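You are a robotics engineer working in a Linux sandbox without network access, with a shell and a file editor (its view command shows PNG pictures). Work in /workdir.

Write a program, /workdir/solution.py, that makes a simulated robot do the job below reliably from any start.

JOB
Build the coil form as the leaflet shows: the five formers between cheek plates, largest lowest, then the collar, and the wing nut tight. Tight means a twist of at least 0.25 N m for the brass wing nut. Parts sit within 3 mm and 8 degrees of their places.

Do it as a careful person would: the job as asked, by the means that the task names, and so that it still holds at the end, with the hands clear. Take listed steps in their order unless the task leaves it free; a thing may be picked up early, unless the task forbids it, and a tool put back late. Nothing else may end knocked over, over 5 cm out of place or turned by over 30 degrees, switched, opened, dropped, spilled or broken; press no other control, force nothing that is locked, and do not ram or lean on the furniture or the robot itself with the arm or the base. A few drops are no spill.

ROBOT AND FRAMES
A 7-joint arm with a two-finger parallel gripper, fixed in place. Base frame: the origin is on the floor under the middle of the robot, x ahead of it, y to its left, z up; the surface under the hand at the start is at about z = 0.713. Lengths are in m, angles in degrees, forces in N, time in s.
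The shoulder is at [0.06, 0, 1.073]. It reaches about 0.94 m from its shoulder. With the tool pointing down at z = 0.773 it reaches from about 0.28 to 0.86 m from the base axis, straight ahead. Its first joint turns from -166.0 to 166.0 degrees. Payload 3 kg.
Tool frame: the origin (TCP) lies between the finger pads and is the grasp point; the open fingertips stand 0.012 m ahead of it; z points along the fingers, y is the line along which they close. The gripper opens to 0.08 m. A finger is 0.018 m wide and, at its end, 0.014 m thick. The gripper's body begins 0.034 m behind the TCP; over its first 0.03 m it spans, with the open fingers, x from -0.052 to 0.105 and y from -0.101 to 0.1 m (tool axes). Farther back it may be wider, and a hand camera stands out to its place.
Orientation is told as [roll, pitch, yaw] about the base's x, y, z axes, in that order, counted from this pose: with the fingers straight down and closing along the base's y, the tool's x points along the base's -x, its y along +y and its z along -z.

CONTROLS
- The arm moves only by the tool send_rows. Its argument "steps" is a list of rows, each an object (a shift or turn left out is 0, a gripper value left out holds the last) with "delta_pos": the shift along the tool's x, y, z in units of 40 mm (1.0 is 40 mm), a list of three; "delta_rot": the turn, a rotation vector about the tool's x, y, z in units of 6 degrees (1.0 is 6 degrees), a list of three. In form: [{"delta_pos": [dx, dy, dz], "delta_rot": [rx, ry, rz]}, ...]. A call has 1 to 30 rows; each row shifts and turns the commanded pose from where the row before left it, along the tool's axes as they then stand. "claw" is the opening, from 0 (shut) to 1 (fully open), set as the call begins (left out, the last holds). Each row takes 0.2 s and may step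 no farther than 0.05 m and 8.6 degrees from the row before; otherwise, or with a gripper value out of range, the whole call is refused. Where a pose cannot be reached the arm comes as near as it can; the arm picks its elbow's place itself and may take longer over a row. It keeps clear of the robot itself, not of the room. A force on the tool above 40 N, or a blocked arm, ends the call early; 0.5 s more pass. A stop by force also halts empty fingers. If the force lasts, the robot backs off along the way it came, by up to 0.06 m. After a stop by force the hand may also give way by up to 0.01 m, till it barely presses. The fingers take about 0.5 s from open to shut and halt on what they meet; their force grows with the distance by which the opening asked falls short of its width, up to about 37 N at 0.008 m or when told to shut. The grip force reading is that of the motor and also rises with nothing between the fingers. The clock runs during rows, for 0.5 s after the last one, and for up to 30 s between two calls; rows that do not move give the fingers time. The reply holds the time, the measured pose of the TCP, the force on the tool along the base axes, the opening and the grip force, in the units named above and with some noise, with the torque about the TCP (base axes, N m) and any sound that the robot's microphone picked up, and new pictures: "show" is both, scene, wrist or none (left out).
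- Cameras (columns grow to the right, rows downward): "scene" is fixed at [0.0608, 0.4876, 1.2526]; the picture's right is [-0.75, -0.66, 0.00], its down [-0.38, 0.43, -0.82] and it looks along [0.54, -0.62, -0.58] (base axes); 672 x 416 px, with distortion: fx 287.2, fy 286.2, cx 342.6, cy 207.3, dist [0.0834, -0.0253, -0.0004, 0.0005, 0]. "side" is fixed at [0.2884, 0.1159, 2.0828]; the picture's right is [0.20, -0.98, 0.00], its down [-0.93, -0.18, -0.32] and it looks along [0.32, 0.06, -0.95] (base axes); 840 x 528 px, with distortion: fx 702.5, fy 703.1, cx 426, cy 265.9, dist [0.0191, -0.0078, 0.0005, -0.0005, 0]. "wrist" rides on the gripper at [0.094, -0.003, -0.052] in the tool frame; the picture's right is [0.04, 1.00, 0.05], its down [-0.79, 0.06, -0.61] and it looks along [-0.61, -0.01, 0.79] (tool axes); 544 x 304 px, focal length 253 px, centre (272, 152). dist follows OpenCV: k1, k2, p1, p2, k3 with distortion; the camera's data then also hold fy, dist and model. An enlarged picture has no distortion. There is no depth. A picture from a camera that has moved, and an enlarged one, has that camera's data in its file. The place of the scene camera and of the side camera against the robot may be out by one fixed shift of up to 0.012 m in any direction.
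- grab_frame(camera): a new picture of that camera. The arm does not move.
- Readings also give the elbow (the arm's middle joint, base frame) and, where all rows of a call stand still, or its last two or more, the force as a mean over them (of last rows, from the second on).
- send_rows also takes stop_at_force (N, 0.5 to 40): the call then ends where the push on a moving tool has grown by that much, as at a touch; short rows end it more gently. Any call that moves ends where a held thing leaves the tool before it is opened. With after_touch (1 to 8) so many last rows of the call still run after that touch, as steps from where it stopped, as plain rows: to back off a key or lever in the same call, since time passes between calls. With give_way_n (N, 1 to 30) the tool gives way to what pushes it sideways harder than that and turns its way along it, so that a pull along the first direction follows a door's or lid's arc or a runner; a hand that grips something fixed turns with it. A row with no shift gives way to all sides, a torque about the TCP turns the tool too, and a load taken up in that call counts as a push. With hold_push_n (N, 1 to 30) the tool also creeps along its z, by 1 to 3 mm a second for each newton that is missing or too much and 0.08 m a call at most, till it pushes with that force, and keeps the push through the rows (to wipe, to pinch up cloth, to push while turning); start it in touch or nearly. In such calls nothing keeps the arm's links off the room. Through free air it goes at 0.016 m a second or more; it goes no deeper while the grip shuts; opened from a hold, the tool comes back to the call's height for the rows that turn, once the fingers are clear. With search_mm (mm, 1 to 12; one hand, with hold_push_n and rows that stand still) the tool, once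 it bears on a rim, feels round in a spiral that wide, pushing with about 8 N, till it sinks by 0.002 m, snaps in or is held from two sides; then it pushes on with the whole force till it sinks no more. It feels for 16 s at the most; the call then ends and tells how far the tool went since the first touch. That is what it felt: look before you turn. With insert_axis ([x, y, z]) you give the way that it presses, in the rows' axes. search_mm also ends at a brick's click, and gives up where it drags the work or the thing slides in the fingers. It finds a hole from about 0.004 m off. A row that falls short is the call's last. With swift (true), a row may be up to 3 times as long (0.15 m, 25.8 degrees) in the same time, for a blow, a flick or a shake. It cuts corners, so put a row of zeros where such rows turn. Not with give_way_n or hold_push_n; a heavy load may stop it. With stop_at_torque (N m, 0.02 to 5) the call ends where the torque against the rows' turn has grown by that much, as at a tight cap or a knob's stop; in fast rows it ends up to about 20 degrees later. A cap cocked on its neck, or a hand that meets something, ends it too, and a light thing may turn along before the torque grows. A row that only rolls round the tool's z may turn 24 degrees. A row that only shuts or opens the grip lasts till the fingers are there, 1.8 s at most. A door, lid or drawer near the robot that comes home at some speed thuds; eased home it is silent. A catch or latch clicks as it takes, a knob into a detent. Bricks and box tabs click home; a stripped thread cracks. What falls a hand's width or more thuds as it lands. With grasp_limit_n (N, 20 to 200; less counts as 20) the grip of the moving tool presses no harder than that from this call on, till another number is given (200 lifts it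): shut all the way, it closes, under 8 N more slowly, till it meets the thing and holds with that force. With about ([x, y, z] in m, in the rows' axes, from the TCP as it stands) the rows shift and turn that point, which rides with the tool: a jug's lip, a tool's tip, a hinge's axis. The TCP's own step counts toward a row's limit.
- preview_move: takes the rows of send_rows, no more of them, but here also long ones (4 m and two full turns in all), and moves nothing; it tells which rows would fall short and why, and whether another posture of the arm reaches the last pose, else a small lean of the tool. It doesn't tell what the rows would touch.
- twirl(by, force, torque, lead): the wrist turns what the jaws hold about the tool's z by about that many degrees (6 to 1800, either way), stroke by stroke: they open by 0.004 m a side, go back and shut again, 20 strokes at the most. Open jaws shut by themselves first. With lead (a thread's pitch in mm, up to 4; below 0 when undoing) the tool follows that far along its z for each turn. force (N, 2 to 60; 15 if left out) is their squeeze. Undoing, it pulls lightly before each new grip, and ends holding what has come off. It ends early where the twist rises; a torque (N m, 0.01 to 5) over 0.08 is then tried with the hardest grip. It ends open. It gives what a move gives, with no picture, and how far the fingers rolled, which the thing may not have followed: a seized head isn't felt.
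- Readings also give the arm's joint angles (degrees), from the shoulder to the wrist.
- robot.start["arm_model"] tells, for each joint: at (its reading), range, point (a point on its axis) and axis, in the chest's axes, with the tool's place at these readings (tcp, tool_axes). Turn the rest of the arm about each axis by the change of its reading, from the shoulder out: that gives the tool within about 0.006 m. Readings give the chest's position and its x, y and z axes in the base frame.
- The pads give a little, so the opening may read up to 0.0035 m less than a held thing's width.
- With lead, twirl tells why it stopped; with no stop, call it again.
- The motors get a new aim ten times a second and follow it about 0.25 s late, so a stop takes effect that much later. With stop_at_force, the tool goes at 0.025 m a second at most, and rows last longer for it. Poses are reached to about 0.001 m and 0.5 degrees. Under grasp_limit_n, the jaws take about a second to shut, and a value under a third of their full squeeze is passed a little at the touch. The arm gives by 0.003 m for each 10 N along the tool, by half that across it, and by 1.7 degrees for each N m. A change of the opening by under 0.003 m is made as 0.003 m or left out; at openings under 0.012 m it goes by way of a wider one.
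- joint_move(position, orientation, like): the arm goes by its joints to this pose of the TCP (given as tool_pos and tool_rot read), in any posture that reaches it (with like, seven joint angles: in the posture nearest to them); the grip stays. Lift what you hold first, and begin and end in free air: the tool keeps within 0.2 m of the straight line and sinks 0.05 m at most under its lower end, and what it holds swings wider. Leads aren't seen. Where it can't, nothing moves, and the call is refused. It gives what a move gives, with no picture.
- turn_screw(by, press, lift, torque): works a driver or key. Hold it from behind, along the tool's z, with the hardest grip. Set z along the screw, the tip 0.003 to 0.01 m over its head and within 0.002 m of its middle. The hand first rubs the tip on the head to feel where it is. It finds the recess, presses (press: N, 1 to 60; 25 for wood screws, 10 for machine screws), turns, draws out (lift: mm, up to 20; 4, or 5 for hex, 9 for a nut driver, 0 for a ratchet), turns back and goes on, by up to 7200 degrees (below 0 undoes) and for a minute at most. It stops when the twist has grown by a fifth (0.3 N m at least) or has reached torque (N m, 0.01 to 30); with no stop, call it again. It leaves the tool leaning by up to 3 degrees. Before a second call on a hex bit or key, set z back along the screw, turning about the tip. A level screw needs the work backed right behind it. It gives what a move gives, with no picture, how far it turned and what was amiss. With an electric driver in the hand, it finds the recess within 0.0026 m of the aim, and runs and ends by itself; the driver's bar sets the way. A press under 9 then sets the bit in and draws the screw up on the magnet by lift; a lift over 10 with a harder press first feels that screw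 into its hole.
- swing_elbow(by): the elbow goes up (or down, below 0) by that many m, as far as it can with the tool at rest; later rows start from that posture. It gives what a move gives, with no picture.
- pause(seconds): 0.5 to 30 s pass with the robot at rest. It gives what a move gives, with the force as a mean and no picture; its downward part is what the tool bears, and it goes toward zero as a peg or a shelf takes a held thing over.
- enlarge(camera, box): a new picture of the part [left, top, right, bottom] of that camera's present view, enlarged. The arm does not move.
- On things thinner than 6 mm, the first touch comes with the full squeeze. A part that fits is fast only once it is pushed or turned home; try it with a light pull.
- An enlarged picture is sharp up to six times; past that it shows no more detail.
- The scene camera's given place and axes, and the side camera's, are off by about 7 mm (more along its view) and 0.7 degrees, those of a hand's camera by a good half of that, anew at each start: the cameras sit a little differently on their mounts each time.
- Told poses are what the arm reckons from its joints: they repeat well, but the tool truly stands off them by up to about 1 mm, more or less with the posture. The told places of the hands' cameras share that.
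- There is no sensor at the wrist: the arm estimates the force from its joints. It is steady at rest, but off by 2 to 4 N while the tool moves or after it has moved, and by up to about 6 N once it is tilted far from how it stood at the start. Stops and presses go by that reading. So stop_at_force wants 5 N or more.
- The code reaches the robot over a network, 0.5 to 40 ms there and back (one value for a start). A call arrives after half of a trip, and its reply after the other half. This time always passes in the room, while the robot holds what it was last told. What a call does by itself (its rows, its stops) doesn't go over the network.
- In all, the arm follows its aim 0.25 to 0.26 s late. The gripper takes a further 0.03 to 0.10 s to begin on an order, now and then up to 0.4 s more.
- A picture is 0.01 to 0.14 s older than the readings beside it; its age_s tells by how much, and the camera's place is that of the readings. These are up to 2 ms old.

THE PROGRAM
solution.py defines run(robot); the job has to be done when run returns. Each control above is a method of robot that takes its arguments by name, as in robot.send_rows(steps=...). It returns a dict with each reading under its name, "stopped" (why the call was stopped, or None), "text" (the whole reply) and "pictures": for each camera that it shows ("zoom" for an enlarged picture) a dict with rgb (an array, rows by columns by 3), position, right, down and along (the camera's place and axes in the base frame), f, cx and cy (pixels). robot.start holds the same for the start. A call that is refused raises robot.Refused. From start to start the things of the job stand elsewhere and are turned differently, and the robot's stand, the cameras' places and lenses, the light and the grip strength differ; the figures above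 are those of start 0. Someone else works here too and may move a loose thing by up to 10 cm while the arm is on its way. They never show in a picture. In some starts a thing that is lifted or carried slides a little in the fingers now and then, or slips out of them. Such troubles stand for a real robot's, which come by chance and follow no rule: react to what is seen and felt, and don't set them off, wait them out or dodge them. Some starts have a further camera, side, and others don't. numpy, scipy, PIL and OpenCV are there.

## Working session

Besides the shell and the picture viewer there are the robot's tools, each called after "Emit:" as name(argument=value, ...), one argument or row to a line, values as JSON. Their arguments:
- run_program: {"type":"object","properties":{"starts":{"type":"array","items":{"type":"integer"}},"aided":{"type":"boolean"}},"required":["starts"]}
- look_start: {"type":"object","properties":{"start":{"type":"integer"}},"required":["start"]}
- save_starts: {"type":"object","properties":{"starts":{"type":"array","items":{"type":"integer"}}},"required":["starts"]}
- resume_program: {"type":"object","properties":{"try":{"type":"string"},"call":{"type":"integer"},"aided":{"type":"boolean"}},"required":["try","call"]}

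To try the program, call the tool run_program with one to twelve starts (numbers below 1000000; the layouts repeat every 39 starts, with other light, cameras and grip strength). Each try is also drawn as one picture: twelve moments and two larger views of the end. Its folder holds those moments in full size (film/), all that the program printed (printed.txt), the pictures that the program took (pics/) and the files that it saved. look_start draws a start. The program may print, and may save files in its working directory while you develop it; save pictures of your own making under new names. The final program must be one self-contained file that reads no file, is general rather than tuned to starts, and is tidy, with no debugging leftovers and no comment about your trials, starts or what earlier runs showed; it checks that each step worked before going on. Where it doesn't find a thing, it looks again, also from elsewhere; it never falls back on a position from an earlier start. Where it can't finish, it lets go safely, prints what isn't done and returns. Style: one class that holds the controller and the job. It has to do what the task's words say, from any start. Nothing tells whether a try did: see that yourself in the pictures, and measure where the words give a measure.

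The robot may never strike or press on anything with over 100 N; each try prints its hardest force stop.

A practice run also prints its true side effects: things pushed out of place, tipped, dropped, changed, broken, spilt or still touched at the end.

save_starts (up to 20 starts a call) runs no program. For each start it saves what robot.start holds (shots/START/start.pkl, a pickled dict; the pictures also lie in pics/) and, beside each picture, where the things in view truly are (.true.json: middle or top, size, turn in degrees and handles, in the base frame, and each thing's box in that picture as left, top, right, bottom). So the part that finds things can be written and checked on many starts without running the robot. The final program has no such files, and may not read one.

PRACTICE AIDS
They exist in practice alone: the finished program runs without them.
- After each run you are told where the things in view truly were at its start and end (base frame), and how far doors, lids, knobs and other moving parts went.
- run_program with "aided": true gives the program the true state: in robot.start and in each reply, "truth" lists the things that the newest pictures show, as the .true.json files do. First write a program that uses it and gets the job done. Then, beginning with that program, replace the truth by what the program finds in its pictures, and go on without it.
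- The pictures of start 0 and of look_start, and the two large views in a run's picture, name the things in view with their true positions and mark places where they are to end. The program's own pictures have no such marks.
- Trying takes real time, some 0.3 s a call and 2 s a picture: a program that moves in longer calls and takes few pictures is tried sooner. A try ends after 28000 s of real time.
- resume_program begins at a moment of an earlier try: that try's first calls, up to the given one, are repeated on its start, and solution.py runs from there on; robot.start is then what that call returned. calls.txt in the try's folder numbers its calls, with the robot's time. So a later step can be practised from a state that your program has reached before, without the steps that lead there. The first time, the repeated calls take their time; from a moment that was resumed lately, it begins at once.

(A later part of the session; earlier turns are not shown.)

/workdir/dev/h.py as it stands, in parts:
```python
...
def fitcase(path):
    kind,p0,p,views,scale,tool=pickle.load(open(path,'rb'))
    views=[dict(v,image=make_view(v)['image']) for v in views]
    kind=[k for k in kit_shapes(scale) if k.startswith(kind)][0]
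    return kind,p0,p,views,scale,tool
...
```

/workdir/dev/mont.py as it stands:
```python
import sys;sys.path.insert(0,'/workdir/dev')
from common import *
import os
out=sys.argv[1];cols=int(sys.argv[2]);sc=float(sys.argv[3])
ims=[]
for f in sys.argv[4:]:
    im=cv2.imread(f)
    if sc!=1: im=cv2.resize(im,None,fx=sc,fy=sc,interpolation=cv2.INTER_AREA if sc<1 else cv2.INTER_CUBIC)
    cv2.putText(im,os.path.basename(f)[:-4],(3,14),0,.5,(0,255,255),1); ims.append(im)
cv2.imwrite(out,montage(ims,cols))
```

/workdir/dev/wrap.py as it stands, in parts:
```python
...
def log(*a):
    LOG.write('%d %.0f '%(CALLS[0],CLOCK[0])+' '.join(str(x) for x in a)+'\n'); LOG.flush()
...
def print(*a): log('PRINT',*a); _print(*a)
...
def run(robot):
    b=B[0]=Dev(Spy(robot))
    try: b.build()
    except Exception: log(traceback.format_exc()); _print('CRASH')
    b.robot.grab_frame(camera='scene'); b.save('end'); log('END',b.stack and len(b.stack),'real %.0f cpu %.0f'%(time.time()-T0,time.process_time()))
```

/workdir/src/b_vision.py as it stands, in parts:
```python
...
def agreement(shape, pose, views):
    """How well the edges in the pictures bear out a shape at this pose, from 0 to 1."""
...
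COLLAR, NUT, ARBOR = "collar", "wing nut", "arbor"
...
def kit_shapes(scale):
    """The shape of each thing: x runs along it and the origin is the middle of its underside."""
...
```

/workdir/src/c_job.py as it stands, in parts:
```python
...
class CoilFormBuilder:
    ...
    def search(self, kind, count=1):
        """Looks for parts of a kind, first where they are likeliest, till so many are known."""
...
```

View /tmp/m.png

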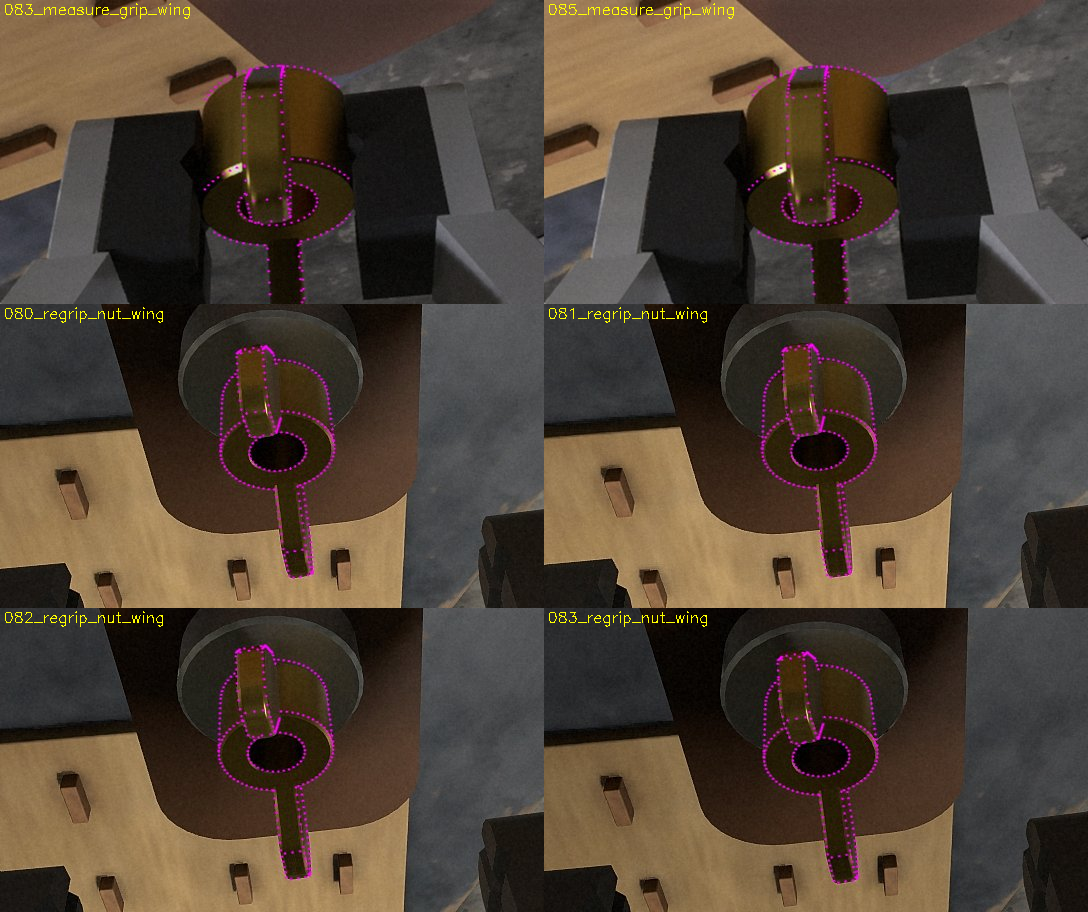

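```bash
cd /workdir && grep "fit .* \(cheek\|green\|white\|wing\|collar\) 0\.\([0-5]\|6[012]\)" runs/015*/log.txt | grep -v "survey wing\|regrip\|measure_grip wing\|survey .* 0.00" | cut -c1-190; python - <<'E'
import glob,re,subprocess
fs=[]
for l in subprocess.run(r'''grep "fit .* \(cheek\|green\|white\|wing\|collar\) 0\.\([0-5]\)" runs/015*/log.txt | grep -v "survey wing\|regrip\|measure_grip wing\|survey .* 0.[012]"''',shell=True,capture_output=True,text=True).stdout.splitlines():
    d=l.split('/log')[0]; n=int(re.search(r'fit (\d+)',l)[1]); fs+=glob.glob(d+'/ov/%03d_*.jpg'%n)
print(fs); subprocess.run(['python','dev/mont.py','/tmp/m.png','3','0.75']+fs)
E
```

```text
runs/015_start106/log.txt:173 178   fit 29 confirm cheek 0.30 d [-11.2  -9.4   0. ] [  0.   -0.  -13.8] 
runs/015_start106/log.txt:263 306   fit 44 measure_grip cheek 0.53 d [ 6.7 -7.6 -0. ] [ 0.   0.  -0.5] hsv 28 0.65 0.37 share 1.00
runs/015_start106/log.txt:444 559   fit 76 accept cheek 0.00 d [-0.7 -3.5  0. ] [ 0.  0. -0.] 
runs/015_start106/log.txt:445 559   fit 77 trace_part cheek 0.45 d [-4.3 -7.3 -1.4] [7.7 1.8 0.4] 
runs/015_start106/log.txt:446 559   fit 78 trace_part cheek 0.00 d [ 7.7 -0.7  0. ] [ 0.  0. -9.] 
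runs/015_start106/log.txt:498 626   fit 87 accept collar 0.00 d [-3.5 -3.5  0. ] [0. 0. 0.] 
runs/015_start106/log.txt:499 626   fit 88 trace_part collar 0.00 d [-2.1  7.7  0. ] [0. 0. 0.] 
runs/015_start106/log.txt:500 626   fit 89 trace_part collar 0.00 d [4.9 7.7 0. ] [0. 0. 0.] 
runs/015_start111/log.txt:110 104   fit 18 survey collar 0.15 d [ 0.5 -3.2  0. ] [ 0.   0.  -6.4] 
runs/015_start111/log.txt:291 332   fit 50 confirm cheek 0.41 d [-1.8 -4.6  7.3] [-10.8  -3.4   1.8] 
runs/015_start116/log.txt:411 606   fit 63 measure_grip cheek 0.61 d [-0.7  0.1 -0. ] [ 0.  -0.   0.3] hsv 20 0.63 0.27 share 1.00
runs/015_start80/log.txt:341 398   fit 59 measure_grip cheek 0.61 d [-0.5  0.1 -0. ] [ 0.  -0.   0.1] hsv 18 0.58 0.24 share 1.00
runs/015_start80/log.txt:393 471   fit 69 measure_grip cheek 0.61 d [-0.1  0.2 -0. ] [ 0. -0. -0.] hsv 20 0.62 0.22 share 1.00
runs/015_start82/log.txt:379 501   fit 59 confirm white 0.28 d [-13.1  -2.6   0. ] [-0.  -0.   9.9] 
runs/015_start87/log.txt:73 56   fit 5 survey cheek 0.19 d [2.5 2.1 0. ] [ 0.  -0.  -3.2] 
runs/015_start87/log.txt:74 56   fit 6 survey cheek 0.24 d [ 5.3 12.1  0. ] [0.  0.  1.2] 
runs/015_start87/log.txt:75 56   fit 7 survey cheek 0.51 d [-0.4  1.1  0. ] [-0.  -0.   1.2] hsv 22 0.46 0.47 share 1.00
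runs/015_start87/log.txt:76 56   fit 8 survey cheek 0.26 d [ -7.2 -28.8  14.3] [ -0.6   6.8 -12.6] 
runs/015_start87/log.txt:525 633   fit 88 trace_part wing 0.00 d [-2.1 -6.3  0. ] [  0.   0. -72.] 
runs/015_start87/log.txt:526 633   fit 89 trace_part wing 0.00 d [-6.3 -4.2  0. ] [  0.   0. -87.] 
runs/015_start89/log.txt:215 245   fit 34 confirm cheek 0.62 d [-0.  -0.1 -0. ] [0. 0. 0.] hsv 24 0.59 0.39 share 1.00
runs/015_start89/log.txt:389 500   fit 64 confirm cheek 0.62 d [ 1.   1.8 -2.9] [ 0.   0.  -0.2] hsv 26 0.70 0.12 share 1.00
runs/015_start90/log.txt:91 79   fit 9 accept cheek 0.00 d [2.1 0.7 0. ] [ 0.  0. -0.] 
runs/015_start90/log.txt:92 79   fit 10 trace_part cheek 0.00 d [-7.7 -0.7  0. ] [  0.   0. -69.] 
runs/015_start90/log.txt:93 79   fit 11 trace_part cheek 0.00 d [-5.6  2.8  0. ] [  0.   0. -84.] 
runs/015_start90/log.txt:154 145   fit 28 survey collar 0.13 d [ 4.8  3.1 -0.6] [  9.2  -2.8 -16.3] 
runs/015_start90/log.txt:386 468   fit 74 accept cheek 0.50 d [ 0.1 -3.8  0. ] [10.2 -3.7 -0.2] hsv 28 0.37 0.37 share 0.76
runs/015_start90/log.txt:387 468   fit 75 trace_part cheek 0.00 d [-3.5 -5.6  0. ] [ 0.  0. -3.] 
runs/015_start90/log.txt:388 468   fit 76 trace_part cheek 0.00 d [-3.5 -7.   0. ] [ 0.  0. -9.] 
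runs/015_start90/log.txt:425 528   fit 83 confirm white 0.00 d [-11.9   7.    0. ] [-0.  0. 12.] 
runs/015_start90/log.txt:547 700   fit 107 trace_part wing 0.00 d [-2.1 -6.3  0. ] [  0.   0. -12.] 
runs/015_start90/log.txt:548 700   fit 108 trace_part wing 0.00 d [ 4.2 -7.7  0. ] [  0.   0. -21.] 
runs/015_start92/log.txt:72 55   fit 6 survey cheek 0.62 d [-0.4 -1.6  0. ] [0.  0.  0.4] hsv 21 0.47 0.46 share 1.00
runs/015_start92/log.txt:114 107   fit 14 survey green 0.47 d [ 1.3  3.7 -3.2] [-2.2 -2.6 -0.8] 
['runs/015_start106/ov/029_confirm_cheek.jpg', 'runs/015_start106/ov/044_measure_grip_cheek.jpg', 'runs/015_start106/ov/076_accept_cheek.jpg', 'runs/015_start106/ov/077_trace_part_cheek.jpg', 'runs/015_start106/ov/078_trace_part_cheek.jpg', 'runs/015_start106/ov/087_accept_collar.jpg', 'runs/015_start106/ov/088_trace_part_collar.jpg', 'runs/015_start106/ov/089_trace_part_collar.jpg', 'runs/015_start111/ov/050_confirm_cheek.jpg', 'runs/015_start82/ov/059_confirm_white.jpg', 'runs/015_start87/ov/007_survey_cheek.jpg', 'runs/015_start87/ov/088_trace_part_wing.jpg', 'runs/015_start87/ov/089_trace_part_wing.jpg', 'runs/015_start90/ov/009_accept_cheek.jpg', 'runs/015_start90/ov/010_trace_part_cheek.jpg', 'runs/015_start90/ov/011_trace_part_cheek.jpg', 'runs/015_start90/ov/074_accept_cheek.jpg', 'runs/015_start90/ov/075_trace_part_cheek.jpg', 'runs/015_start90/ov/076_trace_part_cheek.jpg', 'runs/015_start90/ov/083_confirm_white.jpg', 'runs/015_start90/ov/107_trace_part_wing.jpg', 'runs/015_start90/ov/108_trace_part_wing.jpg', 'runs/015_start92/ov/014_survey_green.jpg']
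```

View /tmp/m.png

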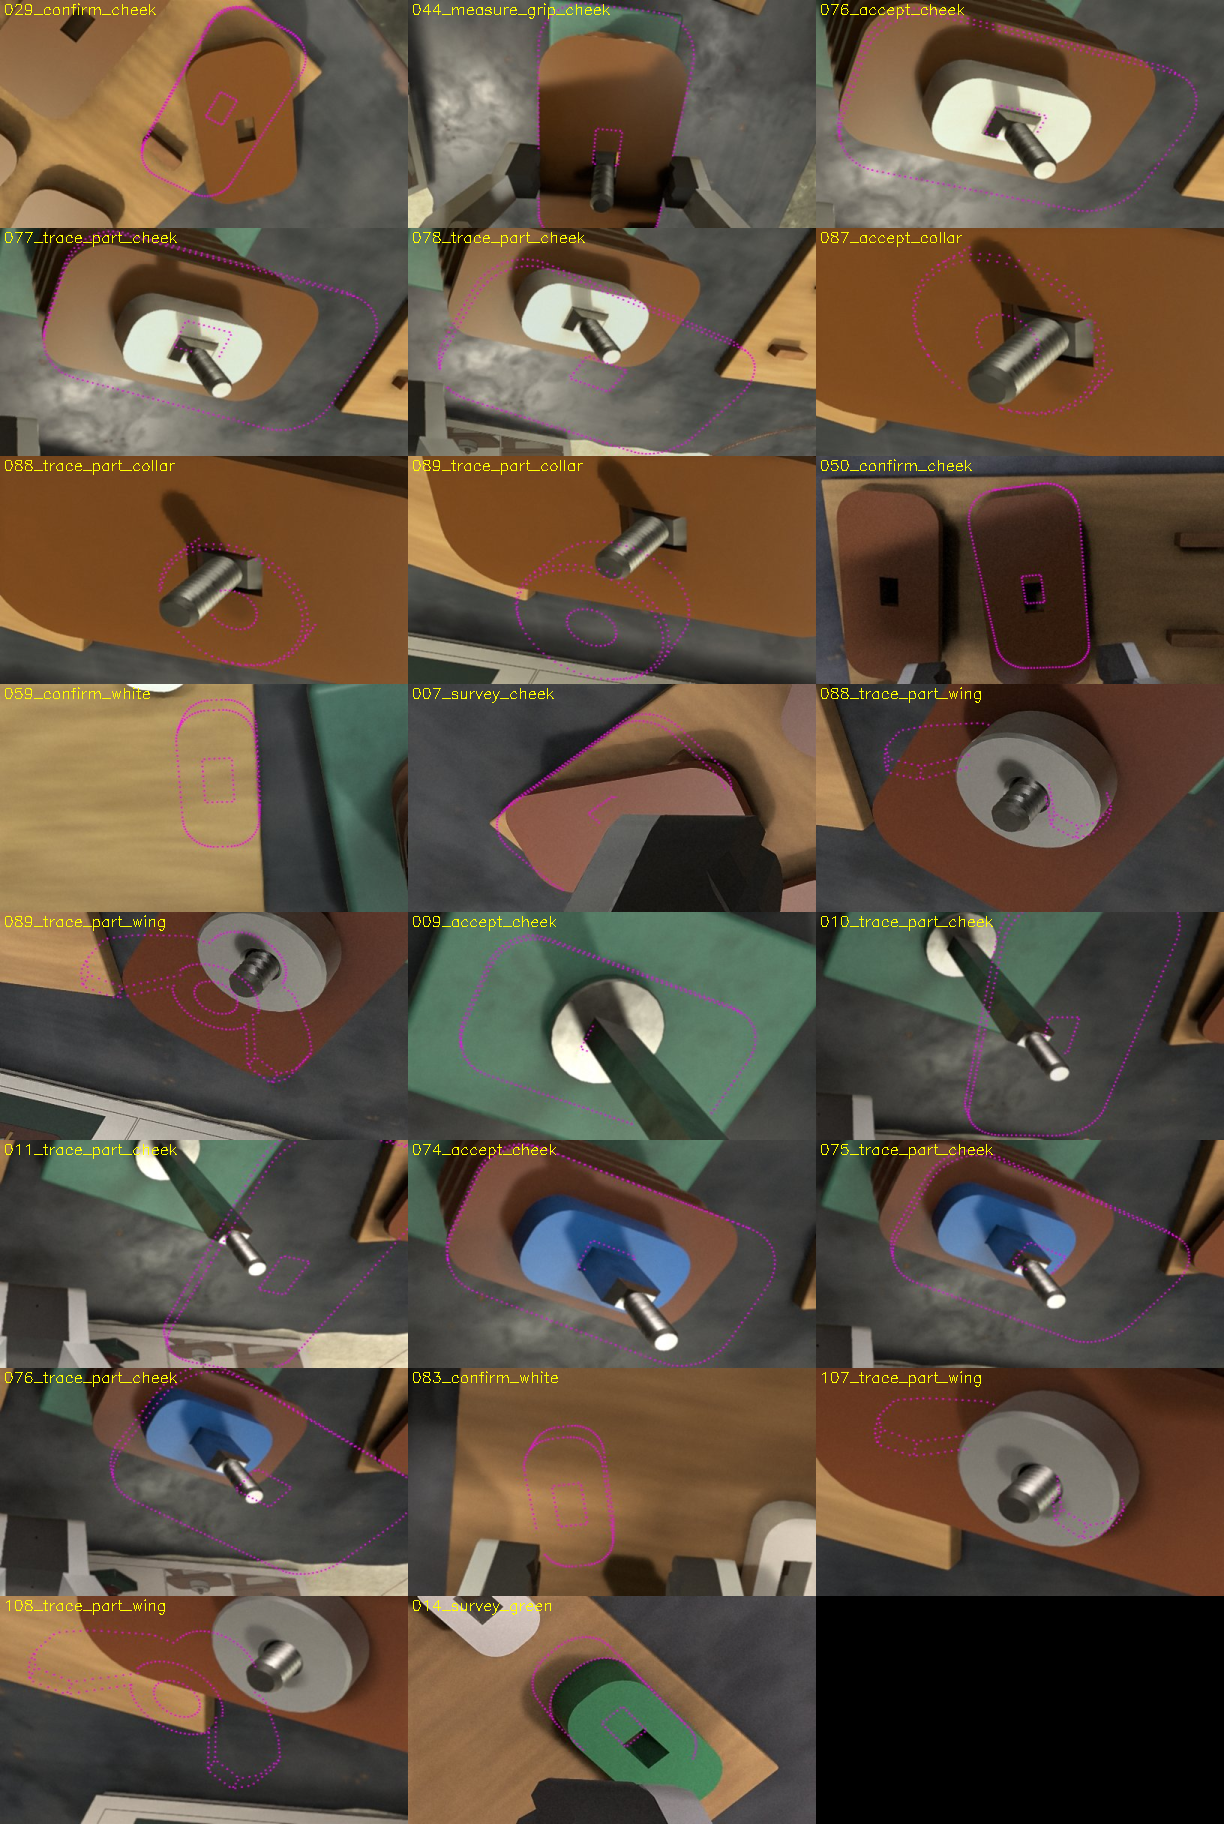

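```bash
cd /workdir && cat > dev/t6.py <<'E'
exec(open('/workdir/dev/h.py').read())
import re
cases=[]
for f in sorted(glob.glob('runs/015*/ov/[0-9]*.pkl')):
    kind,p0,p,views,scale,tool=fitcase(f); name=os.path.basename(glob.glob(f[:-4]+'_*.jpg')[0])
    true=('measure_grip' in name and 'start106/ov/044' not in f) or 'regrip' in name
    if kind in(PLATE,NUT) or not true: cases.append((f,name,kind,p,views,scale,true))
def mk(sig,c,m,post=1.0):
    def ef(image):
        if sig: image=cv2.GaussianBlur(image,(0,0),sig)
        across = cv2.Sobel(image, cv2.CV_32F, 1, 0, scale=1 / 8)
        down = cv2.Sobel(image, cv2.CV_32F, 0, 1, scale=1 / 8)
        xx, yy, xy = [cv2.GaussianBlur((a * b).sum(2), (0, 0), post) for a, b in [(across, across), (down, down), (across, down)]]
        grain = c + m * np.median(xx + yy)
        return np.dstack([yy - xx, -2 * xy]) / (xx + yy + grain)[..., None]
    return ef
for par in [(0,2,2),(0,.5,1),(0,.1,.5),(0,.01,0),(1,.5,1),(1,.1,.5),(1,.1,0),(1.5,.1,.5)]:
    edge_field=mk(*par); res={}
    for f,name,kind,p,views,scale,true in cases:
        for v in views: v.pop('field',None)
        res.setdefault((kind if kind in (PLATE,NUT,ARBOR) else 'other',true),[]).append(agreement(kit_shapes(scale)[kind],p,views))
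    print(par)
    for (k,t),v in sorted(res.items()): print('   ',k,t,len(v),' '.join('%.2f'%x for x in sorted(v,reverse=not t)[:8]))
E
python dev/t6.py
```

```text
(0, 2, 2)
    arbor False 10 0.60 0.60 0.59 0.59 0.58 0.57 0.55 0.55
    cheek plate False 16 0.53 0.51 0.50 0.45 0.41 0.30 0.26 0.24
    cheek plate True 111 0.61 0.61 0.61 0.65 0.68 0.71 0.72 0.72
    other False 9 0.47 0.28 0.15 0.13 0.12 0.05 0.01 0.00
    wing nut False 46 0.44 0.43 0.40 0.33 0.33 0.32 0.32 0.31
    wing nut True 17 0.53 0.53 0.54 0.55 0.55 0.56 0.57 0.58
(0, 0.5, 1)
    arbor False 10 0.64 0.63 0.63 0.62 0.62 0.60 0.59 0.58
    cheek plate False 16 0.55 0.53 0.53 0.47 0.44 0.32 0.28 0.27
    cheek plate True 111 0.67 0.67 0.68 0.70 0.74 0.77 0.77 0.77
    other False 9 0.49 0.28 0.17 0.14 0.14 0.05 0.03 0.00
    wing nut False 46 0.46 0.44 0.42 0.36 0.34 0.33 0.33 0.33
    wing nut True 17 0.57 0.57 0.59 0.59 0.59 0.61 0.62 0.64
(0, 0.1, 0.5)
    arbor False 10 0.67 0.66 0.65 0.64 0.64 0.63 0.60 0.60
    cheek plate False 16 0.56 0.55 0.55 0.48 0.46 0.34 0.30 0.29
    cheek plate True 111 0.71 0.72 0.72 0.74 0.78 0.80 0.80 0.80
    other False 9 0.51 0.28 0.18 0.16 0.15 0.06 0.06 0.00
    wing nut False 46 0.47 0.44 0.44 0.38 0.35 0.35 0.35 0.34
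    wing nut True 17 0.60 0.60 0.61 0.62 0.62 0.64 0.65 0.66
(0, 0.01, 0)
    arbor False 10 0.70 0.69 0.68 0.67 0.65 0.65 0.62 0.62
    cheek plate False 16 0.57 0.57 0.56 0.49 0.49 0.35 0.31 0.31
    cheek plate True 111 0.77 0.77 0.78 0.79 0.81 0.82 0.83 0.83
    other False 9 0.53 0.27 0.20 0.17 0.17 0.09 0.08 0.00
    wing nut False 46 0.48 0.46 0.44 0.41 0.38 0.38 0.37 0.36
    wing nut True 17 0.63 0.64 0.64 0.66 0.66 0.67 0.69 0.69
(1, 0.5, 1)
    arbor False 10 0.67 0.67 0.65 0.64 0.63 0.62 0.60 0.60
    cheek plate False 16 0.57 0.55 0.55 0.48 0.47 0.34 0.32 0.31
    cheek plate True 111 0.69 0.71 0.71 0.74 0.76 0.77 0.78 0.78
    other False 9 0.53 0.27 0.19 0.17 0.15 0.06 0.03 0.00
    wing nut False 46 0.47 0.45 0.45 0.39 0.39 0.38 0.37 0.34
    wing nut True 17 0.60 0.61 0.62 0.62 0.63 0.64 0.65 0.66
(1, 0.1, 0.5)
    arbor False 10 0.70 0.69 0.67 0.66 0.66 0.64 0.62 0.61
    cheek plate False 16 0.58 0.56 0.56 0.50 0.48 0.35 0.34 0.32
    cheek plate True 111 0.75 0.76 0.76 0.78 0.79 0.79 0.80 0.81
    other False 9 0.55 0.27 0.20 0.19 0.15 0.07 0.05 0.00
    wing nut False 46 0.47 0.46 0.45 0.41 0.41 0.40 0.39 0.37
    wing nut True 17 0.63 0.64 0.64 0.65 0.66 0.66 0.69 0.69
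(1, 0.1, 0)
    arbor False 10 0.72 0.71 0.70 0.69 0.67 0.64 0.64 0.63
    cheek plate False 16 0.60 0.58 0.56 0.52 0.50 0.36 0.34 0.33
    cheek plate True 111 0.80 0.81 0.81 0.82 0.82 0.83 0.83 0.84
    other False 9 0.57 0.26 0.21 0.19 0.16 0.08 0.07 0.00
    wing nut False 46 0.48 0.48 0.46 0.44 0.42 0.42 0.41 0.40
    wing nut True 17 0.65 0.66 0.66 0.68 0.69 0.70 0.71 0.72
(1.5, 0.1, 0.5)
    arbor False 10 0.70 0.69 0.67 0.67 0.66 0.63 0.62 0.62
    cheek plate False 16 0.60 0.57 0.55 0.52 0.48 0.36 0.36 0.33
    cheek plate True 111 0.74 0.77 0.78 0.78 0.78 0.78 0.79 0.79
    other False 9 0.56 0.27 0.21 0.21 0.16 0.07 0.05 0.00
    wing nut False 46 0.48 0.48 0.46 0.44 0.42 0.41 0.41 0.41
    wing nut True 17 0.63 0.64 0.65 0.66 0.67 0.67 0.67 0.69
```

```bash
cd /workdir && cat > dev/l.sh <<'E'
# l.sh run_start from to [width]
awk -v a=$2 -v b=$3 '$1>=a && $1<=b' /workdir/runs/$1/log.txt | sed "s/stopped in row/STOP/; s/the force on the tool changed by.*//; s/call send_rows//; s/'stop_at_force'/saf/; s/'//g; s/  */ /g; s/ hsv.*//" | cut -c1-${4:-200}
E
sh dev/l.sh 015_start106 160 176 520; echo; sh dev/l.sh 015_start106 250 280 200; echo; sh dev/l.sh 015_start106 540 575
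```

```text
161 166 {saf: 12} [162.9 774.6 778.5] F [-0.7, 0.3, 1.1] Tz -0.04 w 0.0691 q7 1.4 
162 166 fit 28 confirm cheek 0.88 d [ 0.2 -3. 5. ] [-8.5 -5.8 1.1]
166 170 {saf: 7.0} [162.4 772.4 738.9] F [-0.6, 1.7, 1.2] Tz 0.19 w 0.0691 q7 0.0 
167 172 {claw: 0.0} [162.8 772.1 738.7] F [-1.1, 0.5, 0.2] Tz 0.11 w 0.0 q7 0.3 
168 173 PRINT Trying again: the fingers did not close on the cheek plate.
169 173 TRUTH [(former, 523, 519, 781, 41.0, 0), (brown, 126, 745, 722, -170.0, 15), (red, 523, 519, 748, 41.0, 0), (brown, 217, 682, 725, 138.0, 0), (yellow, 646, 337, 720, -94.0, 0), (brown, 264, 626, 725, 142.0, 0), (green, 710, 422, 720, 122.0, 0), (brown, 253, 837, 725, -30.0, 0), (blue, 675, 223, 720, -34.0, 0), (brown, 311, 778, 725, 136.0, 0), (white, 591, 410, 720, 88.0, 0), (brown, 523, 519, 738, 41.0, 0), (clamp, 582, 299, 719, -9.0, 0), (brass, 589, 227, 724, -73.0, 0), (cheek, 260, 732, 714, -44.0, 0)]
170 175 ADD 2 cheek plate real 196 cpu 22
173 178 fit 29 confirm cheek 0.30 d [-11.2 -9.4 0. ] [ 0. -0. -13.8] 
174 178 fit 30 survey cheek 0.75 d [ 0.5 -0.5 -3.5] [-8.7 -6.2 -0.9]
174 178 survey [151.3 740.1] missing {}
174 178 PRINT Trying again: the cheek plate is not where it was.
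175 178 TRUTH [(former, 523, 519, 781, 41.0, 0), (brown, 126, 745, 722, -170.0, 15), (red, 523, 519, 748, 41.0, 0), (brown, 217, 682, 725, 138.0, 0), (yellow, 646, 337, 720, -94.0, 0), (brown, 264, 626, 725, 142.0, 0), (green, 710, 422, 720, 122.0, 0), (brown, 253, 837, 725, -30.0, 0), (blue, 675, 223, 720, -34.0, 0), (brown, 311, 778, 725, 136.0, 0), (white, 591, 410, 720, 88.0, 0), (brown, 523, 519, 738, 41.0, 0), (clamp, 582, 299, 719, -9.0, 0), (brass, 589, 227, 724, -73.0, 0), (cheek, 260, 732, 714, -44.0, 0)]
176 179 ADD 2 cheek plate real 200 cpu 24

250 292 {claw: 0.0} [308. 774.6 731.5] F [0.2, -0.6, 0.7] Tz -0.02 w 0.0563 q7 -136.1 
251 294 {saf: 12} [308.4 773.8 755.9] F [0.0, 0.6, -2.4] Tz -0.08 w 0.0563 q7 -136.0 
257 300 fit 42 check_arbor arbor 0.76 d [ 0.1 -0. 0. ] [ 0. -0. -0.] 
259 301 fit 43 measure_grip cheek 0.76 d [-0.3 -0.2 -0. ] [0. 0. 0.3]
261 304 {saf: 8} [519.6 522.7 846.5] F [-0.1, 0.8, 0.2] Tz 0.04 w 0.0563 q7 -69.0 
263 306 fit 44 measure_grip cheek 0.53 d [ 6.7 -7.6 -0. ] [ 0. 0. -0.5]
263 306 PRINT Trying again: the cheek plate is not seen in the fingers.
264 306 TRUTH [(former, 523, 519, 781, 41.0, 0), (brown, 524, 519, 757, 41.0, 0), (red, 523, 519, 748, 41.0, 0), (brown, 217, 682, 725, 138.0, 0), (yellow, 524, 519, 767, 41.0, 0), (brown, 264, 626, 7
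265 307 ADD 4 cheek plate real 319 cpu 27
271 311 fit 45 check_arbor arbor 0.77 d [-0.2 0.2 0. ] [ 0. -0. 0.] 
273 313 fit 46 measure_grip cheek 0.74 d [ 0.1 0.3 -0. ] [ 0. 0. -0.]
275 315 {saf: 8} [520. 522.2 846.6] F [-1.0, 0.2, 1.8] Tz 0.04 w 0.0563 q7 -69.0 
277 317 fit 47 measure_grip cheek 0.85 d [-0.5 -0. -0. ] [0. 0. 0.1]
278 318 {saf: 8} [520.2 522.3 824.5] F [-1.2, -0.4, 0.6] Tz 0.11 w 0.0563 q7 -68.4 

545 693 fit 96 check_arbor arbor 0.76 d [0.3 0.2 0. ] [0. 0. 0.] 
547 695 fit 97 measure_grip wing 0.69 d [-2.1 0.9 0. ] [-0. 0. -0.3]
549 697 {saf: 6} [524.8 519.2 870. ] F [-0.6, -0.4, 1.9] Tz 0.11 w 0.0176 q7 -104.2 STOP 3: 
561 742 PRINT Trying again: the wing nut did not take the thread.
562 742 TRUTH [(former, 523, 519, 781, 41.0, 0), (brown, 524, 519, 757, 41.0, 0), (red, 523, 520, 748, 41.0, 0), (brown, 523, 519, 834, 41.0, 0), (yellow, 523, 519, 767, 40.0, 0), (brown, 523, 519, 81
563 743 ADD 12 wing nut real 806 cpu 40
569 746 fit 98 check_arbor arbor 0.76 d [-0. -0.1 0. ] [ 0. 0. -0.] 
571 748 fit 99 measure_grip wing 0.71 d [ 0.9 -0.6 0.7] [-0.8 4. 0.4]
```

```bash
cd /workdir && sh dev/l.sh 015_start82 360 392 260; echo; sh dev/l.sh 015_start92 186 215 260; echo; sh dev/l.sh 015_start92 80 94 200; echo; sh dev/l.sh 015_start116 132 170 220
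```

```text
360 465 fit 56 measure_grip cheek 0.82 d [ 0.1 -0. -0. ] [-0. -0. -0.1]
364 470 {saf: 8} [527.7 466.8 841.8] F [0.2, -0.5, 1.6] Tz 0.0 w 0.0562 q7 64.9 
366 471 fit 57 measure_grip cheek 0.80 d [ 0.1 -0.3 -0.8] [ 0. -0. -0.2]
367 473 {saf: 8} [527.3 466.9 821.9] F [-2.8, 0.4, 2.1] Tz -0.14 w 0.0562 q7 64.1 
370 475 fit 58 accept cheek 0.89 d [0.1 0.3 0. ] [-0. -0. 0.1]
370 475 ADD 9 white former real 480 cpu 29
372 479 survey [607.5 377.1] missing {}
372 479 drag 0.46569100290017185 [607.5 377.1 709.7] y31.9 t0.0 to [607.5 377.1 709.7] y11.9 t0.0 tool [ 1.3 -1.2 29.2] y137.7 t150.0
374 494 {saf: 12} [613.2 376.4 755.6] F [3.4, 0.7, 2.4] Tz -0.41 w 0.0195 q7 -79.2 STOP 30: 
374 494 PRINT Trying again: the top of the white former is not where it was seen.
375 494 TRUTH [(former, 524, 469, 777, -129.0, 0), (brown, 524, 469, 772, -129.0, 0), (red, 524, 469, 744, -129.0, 0), (brown, 524, 469, 792, 50.0, 0), (yellow, 524, 469, 763, -129.0, 0), (brown, 523, 469, 734, -130.0, 0), (green, 524, 469, 782, -129.0, 0), (b
376 495 ADD 9 white former real 502 cpu 32
379 501 fit 59 confirm white 0.28 d [-13.1 -2.6 0. ] [-0. -0. 9.9] 
380 501 fit 60 survey white 0.98 d [-0.4 0.5 0. ] [ 0. -0. -3.]
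380 501 survey [607.5 377.1] missing {}
380 501 PRINT Trying again: the white former is not where it was.
381 501 TRUTH [(former, 524, 469, 777, -129.0, 0), (brown, 524, 469, 772, -129.0, 0), (red, 524, 469, 744, -129.0, 0), (brown, 524, 469, 792, 50.0, 0), (yellow, 524, 469, 763, -129.0, 0), (brown, 523, 469, 734, -130.0, 0), (green, 524, 469, 782, -129.0, 0), (b
382 503 ADD 9 white former real 510 cpu 33
384 505 survey [560.6 320.7] missing {}
384 505 grasp white former [560.6 320.7 709.8] y32.0 t0.0 tool [-12.1 0. 13.5] y-180.0 t180.0 open 6.9 fall 0 [ 514.4 0.4 22.4 -179. ]
386 517 {saf: 12} [550. 314.5 766.9] F [-0.3, -0.8, 0.8] Tz -0.24 w 0.0355 q7 -170.9 
387 517 fit 61 confirm white 0.95 d [0.6 0.5 0. ] [-0. 0. 0.]
389 520 {saf: 7.0} [550.5 315.2 722.4] F [0.4, 0.0, 0.3] Tz -0.13 w 0.0355 q7 -170.6 
390 521 {claw: 0.0} [550.5 315.2 722.5] F [0.5, -0.1, 0.2] Tz -0.11 w 0.0277 q7 -170.6 
391 523 {saf: 12} [551. 315. 748.5] F [0.2, 0.9, 0.3] Tz -0.2 w 0.0277 q7 -170.9 

186 196 fit 29 measure_grip cheek 0.92 d [ 0.1 0.1 -0. ] [-0. 0. -0.1]
187 200 {saf: 8} [391.6 535.5 777.2] F [0.0, 1.6, -0.2] Tz 0.38 w 0.0564 q7 24.8 
190 202 fit 30 accept cheek 0.92 d [-0.7 0.4 0. ] [ 0. -0. -0.1]
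190 202 ADD 3 yellow former real 224 cpu 24
192 206 survey [697.9 572.7] missing {}
192 206 drag 2.16511685897633 [697.9 572.7 724.7] y119.6 t0.0 to [668.2 546. 724.7] y99.6 t0.0 tool [ 0. 0.8 29.3] y87.3 t140.0
194 219 {saf: 12} [697.3 571.9 763.1] F [-2.0, 0.4, 1.1] Tz 0.16 w 0.0198 q7 -126.7 
195 220 {saf: 12} [697.2 572. 763.1] F [-2.0, 0.5, 1.0] Tz 0.15 w 0.0198 q7 -126.7 
196 221 {saf: 7.0} [697.8 573.5 753.6] F [-1.6, 0.0, 7.6] Tz 0.23 w 0.0198 q7 -126.7 
196 221 PRINT Trying again: the top of the yellow former is not where it was seen.
197 221 TRUTH [(former, 373, 527, 792, 112.0, 0), (brown, 18, 469, 737, 25.0, 0), (red, 373, 527, 759, 112.0, 0), (brown, 106, 469, 737, -160.0, 0), (yellow, 699, 573, 732, 30.0, 0), (brown, 195, 475, 737, -2.0, 0), (green, 554, 588, 732, -4.0, 0), (brown, 373
198 223 ADD 3 yellow former real 240 cpu 25
200 230 survey [697.9 572.7] missing {}
200 230 drag 2.16511685897633 [697.9 572.7 724.7] y119.6 t0.0 to [668.2 546. 724.7] y99.6 t0.0 tool [ 0. 0.8 29.3] y87.3 t140.0
202 243 {saf: 12} [697.8 572.5 762.4] F [-2.2, 0.6, 1.0] Tz 0.05 w 0.0198 q7 -127.1 
203 244 {saf: 12} [697.7 572.6 762.4] F [-2.1, 0.6, 0.9] Tz 0.05 w 0.0198 q7 -127.1 
204 245 {saf: 7.0} [698.1 573. 753.9] F [-1.4, 0.1, 1.5] Tz 0.11 w 0.0198 q7 -128.2 STOP 4: 
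208 257 survey [668.2 546. ] missing {}
208 257 grasp yellow former [668.2 546. 724.7] y99.6 t0.0 tool [-15.2 0. 16.4] y-180.0 t150.0 open 12.0 fall 0 [698. 39.2 44.6 91. ]
210 268 {saf: 12} [671.3 531.5 786.1] F [0.0, 0.4, 0.3] Tz 0.27 w 0.0528 q7 88.5 
211 268 fit 31 confirm yellow 0.97 d [-0.6 0.4 0. ] [-0. -0. 0.]
213 271 {saf: 7.0} [670.5 532. 741.1] F [-0.8, 0.1, 0.1] Tz 0.2 w 0.0528 q7 88.0 
214 272 {claw: 0.0} [670.4 532. 741.1] F [-0.6, 0.2, 0.1] Tz 0.21 w 0.0402 q7 88.0 
215 274 {saf: 12} [670.3 531.6 766. ] F [0.3, -0.3, -0.1] Tz 0.07 w 0.0402 q7 88.2 

81 70 {saf: 7.0} [ 4.6 627.3 742.6] F [0.0, 0.7, 0.9] Tz 0.18 w 0.066 q7 5.8 
82 72 {claw: 0.0} [ 4.6 627.4 742.7] F [-0.1, 0.7, 0.7] Tz 0.17 w 0.0564 q7 5.8 
83 74 {saf: 12} [ 5.1 627.4 767.2] F [0.2, 1.0, 1.0] Tz -0.06 w 0.0564 q7 5.8 
89 81 fit 8 check_arbor arbor 0.59 d [-0.8 0.2 -0. ] [-0. -0. -0.3] 
92 84 PRINT Trying again: the arbor was not seen where it stood.
93 84 TRUTH [(former, 373, 527, 792, 112.0, 0), (brown, 18, 469, 737, 25.0, 0), (red, 646, 458, 732, -40.0, 0), (brown, 106, 469, 737, -160.0, 0), (yellow, 698, 573, 732, 30.0, 0), (brown, 195, 475, 7
94 86 ADD 0 cheek plate real 95 cpu 11

132 132 {saf: 12} [827.6 318.5 757.1] F [1.0, -1.0, 5.0] Tz 0.14 w 0.0196 q7 -146.8 
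133 132 {saf: 12} [827.6 318.4 757.1] F [0.9, -0.9, 5.1] Tz 0.13 w 0.0196 q7 -146.8 
134 134 {saf: 7.0} [828.7 318.6 749.9] F [0.0, -0.9, 2.8] Tz -0.03 w 0.0196 q7 -146.7 STOP 4: 
138 144 survey [826.4 318. ] missing {}
138 144 grasp red former [826.4 318. 721.3] y79.8 t0.0 tool [-18.8 0. 16.4] y-180.0 t150.0 open 12.0 fall 4 [707.9 37.9 47. 93. ]
140 155 {saf: 12} [822.9 299.4 781.8] F [1.0, -1.3, 3.9] Tz -0.12 w 0.058 q7 91.7 
141 155 fit 21 confirm red 0.94 d [1.8 0.7 0. ] [ 0. 0. 16.8]
142 157 {} [826.7 298.7 763.8] F [0.2, -0.8, 1.9] Tz -0.24 w 0.058 q7 90.8 out of reach, approached as far as the arm can: row 3 (row 3: the arm is stretched; short by 0.01 m and 6.0 degrees)
142 157 PRINT Trying again: the arm fell short of its aim.
143 157 TRUTH [(former, 538, 544, 789, 138.0, 0), (brown, 205, 721, 733, -81.0, 0), (red, 828, 319, 728, -173.0, 0), (brown, 240, 647, 733, 95.0, 0), (yellow, 720, 292, 728, 110.0, 0), (brown, 283, 570, 733, -65.0, 0), (
144 159 ADD 1 red former real 177 cpu 22
146 164 survey [828.2 318.7] missing {}
146 164 drag 1.6760039657882972 [828.2 318.7 721.3] y96.6 t0.0 to [828.2 318.7 721.3] y76.6 t0.0 tool [ 0. -1.8 29.4] y90.9 t150.0
148 177 {saf: 12} [829.4 318.8 756.9] F [0.6, -0.5, 3.6] Tz -0.14 w 0.0201 q7 -138.5 
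149 178 {saf: 12} [829.3 318.8 757. ] F [0.6, -0.4, 3.5] Tz -0.15 w 0.0201 q7 -138.5 
150 179 {saf: 7.0} [830.8 319.7 749.7] F [1.2, -1.2, 4.5] Tz 0.06 w 0.0201 q7 -138.8 STOP 4: 
153 189 survey [828.2 318.7] missing {}
153 189 grasp red former [828.2 318.7 721.3] y76.6 t0.0 tool [-18.8 0. 16.4] y-180.0 t150.0 open 12.0 fall 4 [704.6 37.1 44.1 97. ]
155 200 {saf: 12} [823.9 299.6 781.3] F [1.5, 0.3, 3.0] Tz -0.06 w 0.0576 q7 93.6 
156 200 fit 22 confirm red 0.94 d [-3.1 -0.3 -0. ] [ 0. -0. 16.6]
157 201 {} [825.2 297.7 757.3] F [0.4, -2.1, 2.8] Tz -0.24 w 0.0576 q7 89.2 out of reach, approached as far as the arm can: row 3 (row 3: the arm is stretched; short by 0.004 m and 2.0 degrees)
162 206 {saf: 7.0} [823.5 299. 755.9] F [1.6, 0.2, 1.8] Tz -0.09 w 0.0576 q7 91.8 out of reach, approached as far as the arm can: row 1 (row 1: the arm is stretched; short by 0.004 m and 0.0 degrees)
162 206 PRINT Trying again: the arm fell short of its aim.
163 206 TRUTH [(former, 538, 544, 789, 138.0, 0), (brown, 205, 721, 733, -81.0, 0), (red, 825, 319, 728, -177.0, 0), (brown, 240, 647, 733, 95.0, 0), (yellow, 720, 292, 728, 110.0, 0), (brown, 283, 570, 733, -65.0, 0), (
164 208 ADD 1 red former real 212 cpu 22
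166 213 survey [825.1 318.4] missing {}
166 213 drag 1.6697234818102225 [825.1 318.4 721.3] y93.2 t0.0 to [825.1 318.4 721.3] y73.2 t0.0 tool [ 0.1 -1.8 29.4] y94.4 t150.0
169 227 {saf: 12} [826.5 318.5 756.6] F [0.9, -1.0, 2.7] Tz 0.13 w 0.0202 q7 -134.3 
170 228 {saf: 12} [826.5 318.6 756.8] F [0.8, -1.0, 2.7] Tz 0.13 w 0.0202 q7 -134.3 
```

```bash
cd /workdir && sh dev/l.sh 015_start90 272 306 160; echo; sh dev/l.sh 015_start90 484 512 160; grep -n "stopped" runs/015_start90/log.txt | grep -v "stop_at" | cut -c1-400; grep -h -B1 -A0 "stop_at_force': 6}" runs/015*/log.txt | cut -c1-130; python dev/mont.py /tmp/m.png 3 0.6 runs/015_start92/ov/008_*
```

```text
277 332 fit 52 check_arbor arbor 0.72 d [ 0.2 -0. -0. ] [-0. -0. -0.1] 
279 334 fit 53 measure_grip green 0.95 d [-0.1 0.7 0. ] [0. 0. 0.2]
285 340 {saf: 8} [558.3 540.6 860.1] F [3.1, 3.5, 0.3] Tz 0.51 w 0.0336 q7 64.3 
287 342 fit 54 measure_grip green 0.96 d [-0.7 0. -2.5] [-2.7 -1.3 -0. ]
288 342 fit 55 measure_grip green 0.96 d [-0.1 -0. -0. ] [-0. -0. -0.]
289 342 fit 56 measure_grip green 0.96 d [ 0. 0. -0.] [-0. -0. 0.]
289 342 PRINT Trying again: the green former did not go over the post.
290 342 TRUTH [(former, 552, 551, 788, -147.0, 0), (brown, 172, 678, 738, 138.0, 0), (red, 552, 551, 757, -146.0, 0), (brown, 552, 551, 784, 33.0, 0), (yellow, 
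291 343 ADD 5 green former real 361 cpu 28
297 347 fit 57 check_arbor arbor 0.71 d [ 0. 0.1 -0. ] [-0. -0. 0.2] 
299 349 fit 58 measure_grip green 0.93 d [ 0.1 0.3 -1.3] [-0. -0. -0.2]
301 351 {saf: 8} [559.7 539.5 862.8] F [0.5, 1.9, -2.4] Tz 0.31 w 0.0336 q7 62.1 
303 353 fit 59 measure_grip green 0.95 d [ 0.2 -0.2 -0. ] [-0. -0. 0.3]
304 356 {saf: 8} [559.4 539.5 808.6] F [0.4, 1.9, 1.4] Tz 0.44 w 0.0336 q7 59.1 

485 610 survey [550.6 379.9] missing {}
485 610 grasp collar [550.6 379.9 720. ] y11.4 t13.0 tool [ 0.3 -2. 14.9] y-80.0 t170.0 open 12.0 fall 0 [538.8 55. 24.2 55. ]
488 622 {saf: 12} [550.2 373.9 779.4] F [3.0, 1.6, -1.9] Tz 0.26 w 0.0428 q7 60.3 
489 622 fit 97 confirm collar 0.82 d [-0.5 -4.3 6.7] [-12.8 2.7 -20. ]
493 627 {saf: 7.0} [549. 369.4 744. ] F [-0.2, 0.1, -1.8] Tz 0.22 w 0.0428 q7 68.4 STOP 5: 
495 629 {claw: 0.0} [549.2 369.2 747. ] F [1.6, 0.0, -0.9] Tz 0.21 w 0.0 q7 68.3 stops so far: 1, the hardest at 46 N | STOP 2: the force on the tool passed its
496 630 {claw: 0.5325958090863274} [549.2 369.3 747.2] F [1.7, 0.1, -0.9] Tz 0.21 w 0.0432 q7 68.3 stops so far: 1, the hardest at 46 N
496 630 PRINT Trying again: the fingers did not close on the collar.
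497 630 TRUTH [(former, 552, 551, 788, -147.0, 0), (brown, 552, 551, 802, -147.0, 0), (red, 552, 551, 757, -146.0, 0), (brown, 552, 551, 784, 33.0, 0), (yellow,
498 632 {} [547.9 369. 906. ] F [1.2, 2.0, -2.5] Tz 0.09 w 0.0432 q7 89.1 stops so far: 1, the hardest at 46 N
498 632 ADD 11 collar real 641 cpu 39
499 637 {claw: 1.0} [505.8 342.6 965.5] F [1.6, -0.4, -0.4] Tz 0.08 w 0.08 q7 0.2 stops so far: 1, the hardest at 46 N
501 637 fit 98 confirm wing 0.76 d [ 2.2 -0.4 -2. ] [-1.8 3.8 0.6]
502 637 fit 99 confirm collar 0.92 d [12. 13. 0.] [ 0. -0. 1.8]
502 637 survey [550.1 375.6] missing {}
502 637 grasp collar [562.1 388.6 726.6] y-7.2 t0.3 tool [ 1.5 -1.3 14.9] y-40.0 t170.0 open 12.0 fall 0 [566.6 17.3 33.7 69. ]
503 641 {claw: np.float64(0.5325958090863274)} [563.6 386.8 899.6] F [1.5, -1.4, -0.5] Tz 0.24 w 0.0432 q7 69.8 stops so far: 1, the hardest at 46 N
504 647 {saf: 12} [563.8 387.7 787.8] F [1.8, -0.5, -1.1] Tz 0.34 w 0.0432 q7 65.8 stops so far: 1, the hardest at 46 N
505 647 fit 100 confirm collar 0.78 d [0.1 0. 0. ] [-0. -0. -0.7]
506 648 {} [562.6 387.6 759.7] F [1.4, 1.1, 0.2] Tz 0.25 w 0.0432 q7 65.9 stops so far: 1, the hardest at 46 N
507 649 {} [563.5 387.5 759.7] F [0.1, 0.7, 1.4] Tz 0.28 w 0.0432 q7 65.8 stops so far: 1, the hardest at 46 N
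508 650 {saf: 7.0} [563.6 387.2 741.7] F [2.4, 0.6, 0.5] Tz 0.27 w 0.0432 q7 64.3 stops so far: 1, the hardest at 46 N
509 651 {claw: 0.0} [563.4 387.3 741.7] F [1.8, 0.0, -0.2] Tz 0.24 w 0.0292 q7 64.1 stops so far: 1, the hardest at 46 N
510 653 {saf: 12} [563.5 386.7 767.1] F [1.2, 0.0, -3.1] Tz 0.04 w 0.0292 q7 64.9 stops so far: 1, the hardest at 46 N
511 658 {} [614. 526.7 899.5] F [2.4, -1.4, 0.6] Tz 0.07 w 0.0292 q7 -34.4 stops so far: 1, the hardest at 46 N
170:377 459   call send_rows {} [400.9 684.9 893.1] F [-0.8, 1.4, -2.4] Tz 0.13 w 0.0 q7 -138.4 stopped in row 4: the held thing left the tool; the commanded pose is now the measured one
238:495 629   call send_rows {'claw': 0.0} [549.2 369.2 747. ] F [1.6, 0.0, -0.9] Tz 0.21 w 0.0 q7 68.3 stops so far: 1, the hardest at 46 N | stopped in row 2: the force on the tool passed its limit at 46 N (the readings are from after the stop); the commanded pose is now the measured one
283:538 694   call send_rows {} [636.6 288.  902. ] F [-1.0, -4.7, 1.4] Tz 0.22 w 0.0136 q7 -48.3 heard: thud | stops so far: 1, the hardest at 46 N | stopped in row 8: the held thing left the tool; the commanded pose is now the measured one
547 695   fit 97 measure_grip wing 0.69 d [-2.1  0.9  0. ] [-0.   0.  -0.3] hsv 38 0.87 0.18 share 1.00
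549 697   call send_rows {'stop_at_force': 6} [524.8 519.2 870. ] F [-0.6, -0.4, 1.9] Tz 0.11 w 0.0176 q7 -104.2 stopped in row 3:
--
571 748   fit 99 measure_grip wing 0.71 d [ 0.9 -0.6  0.7] [-0.8  4.   0.4] hsv 36 0.88 0.20 share 1.00
576 753   call send_rows {'stop_at_force': 6} [522.3 519.6 866.3] F [-0.3, -1.4, -3.2] Tz -0.03 w 0.0173 q7 -100.8 stopped in row 
--
522 765   fit 83 measure_grip wing 0.66 d [-2.5  0.8 -1.9] [-0.  -0.  -0.4] hsv 36 0.86 0.17 share 1.00
524 767   call send_rows {'stop_at_force': 6} [541.7 542.9 879.5] F [-1.6, 0.2, 1.5] Tz 0.06 w 0.0175 q7 -113.3 stopped in row 4: 
--
438 532   fit 77 measure_grip wing 0.60 d [-0.2  0.3  0. ] [-0.   0.  -1.1] hsv 42 0.76 0.17 share 1.00
442 536   call send_rows {'stop_at_force': 6} [352.9 358.1 867. ] F [0.3, 1.4, 0.0] Tz 0.39 w 0.0163 q7 -116.9 stopped in row 3: t
--
483 664   call send_rows {'stop_at_force': 10} [667.3 317.4 750.4] F [1.6, -0.8, 2.5] Tz -0.07 w 0.0441 q7 38.6 
484 666   call send_rows {'stop_at_force': 6} [667.3 317.9 728.4] F [3.1, -0.5, 3.4] Tz 0.15 w 0.0441 q7 37.8 
--
548 717   fit 83 measure_grip wing 0.65 d [ 0.3 -0.1 -0. ] [-0.  -0.   0.4] hsv 46 0.78 0.19 share 1.00
552 722   call send_rows {'stop_at_force': 6} [524.4 469.  864.8] F [0.6, 0.2, 1.1] Tz -0.06 w 0.0172 q7 -116.5 stopped in row 3: 
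--
458 581   call send_rows {'stop_at_force': 10} [561.9 331.  766.9] F [0.5, 1.5, -0.2] Tz 0.24 w 0.0417 q7 61.3 
459 583   call send_rows {'stop_at_force': 6} [562.3 331.3 750.8] F [-0.3, 2.4, 1.9] Tz 0.03 w 0.0417 q7 60.7 stopped in row 6: th
--
467 605   fit 75 measure_grip wing 0.61 d [-2.6  1.4 -2.3] [-0.  -0.  -0.7] hsv 44 0.76 0.18 share 1.00
471 609   call send_rows {'stop_at_force': 6} [500.  453.6 886.8] F [-0.2, 1.0, 2.2] Tz 0.05 w 0.0184 q7 -95.8 stopped in row 4: t
--
597 751   call send_rows {} [550.7 551.2 876.4] F [0.2, 0.3, -2.2] Tz 0.08 w 0.0164 q7 -98.3 stops so far: 1, the hardest at 46 N
598 752   call send_rows {'stop_at_force': 6} [550.5 551.4 869.1] F [0.1, 0.6, 0.0] Tz 0.12 w 0.016 q7 -98.3 stops so far: 1, the 
--
472 620   fit 77 measure_grip wing 0.58 d [0.2 0.6 0. ] [-0.  -0.   0.4] hsv 38 0.70 0.27 share 1.00
476 624   call send_rows {'stop_at_force': 6} [373.2 527.5 880. ] F [0.5, 1.9, 1.3] Tz 0.24 w 0.0172 q7 -105.6 stopped in row 3: t
```

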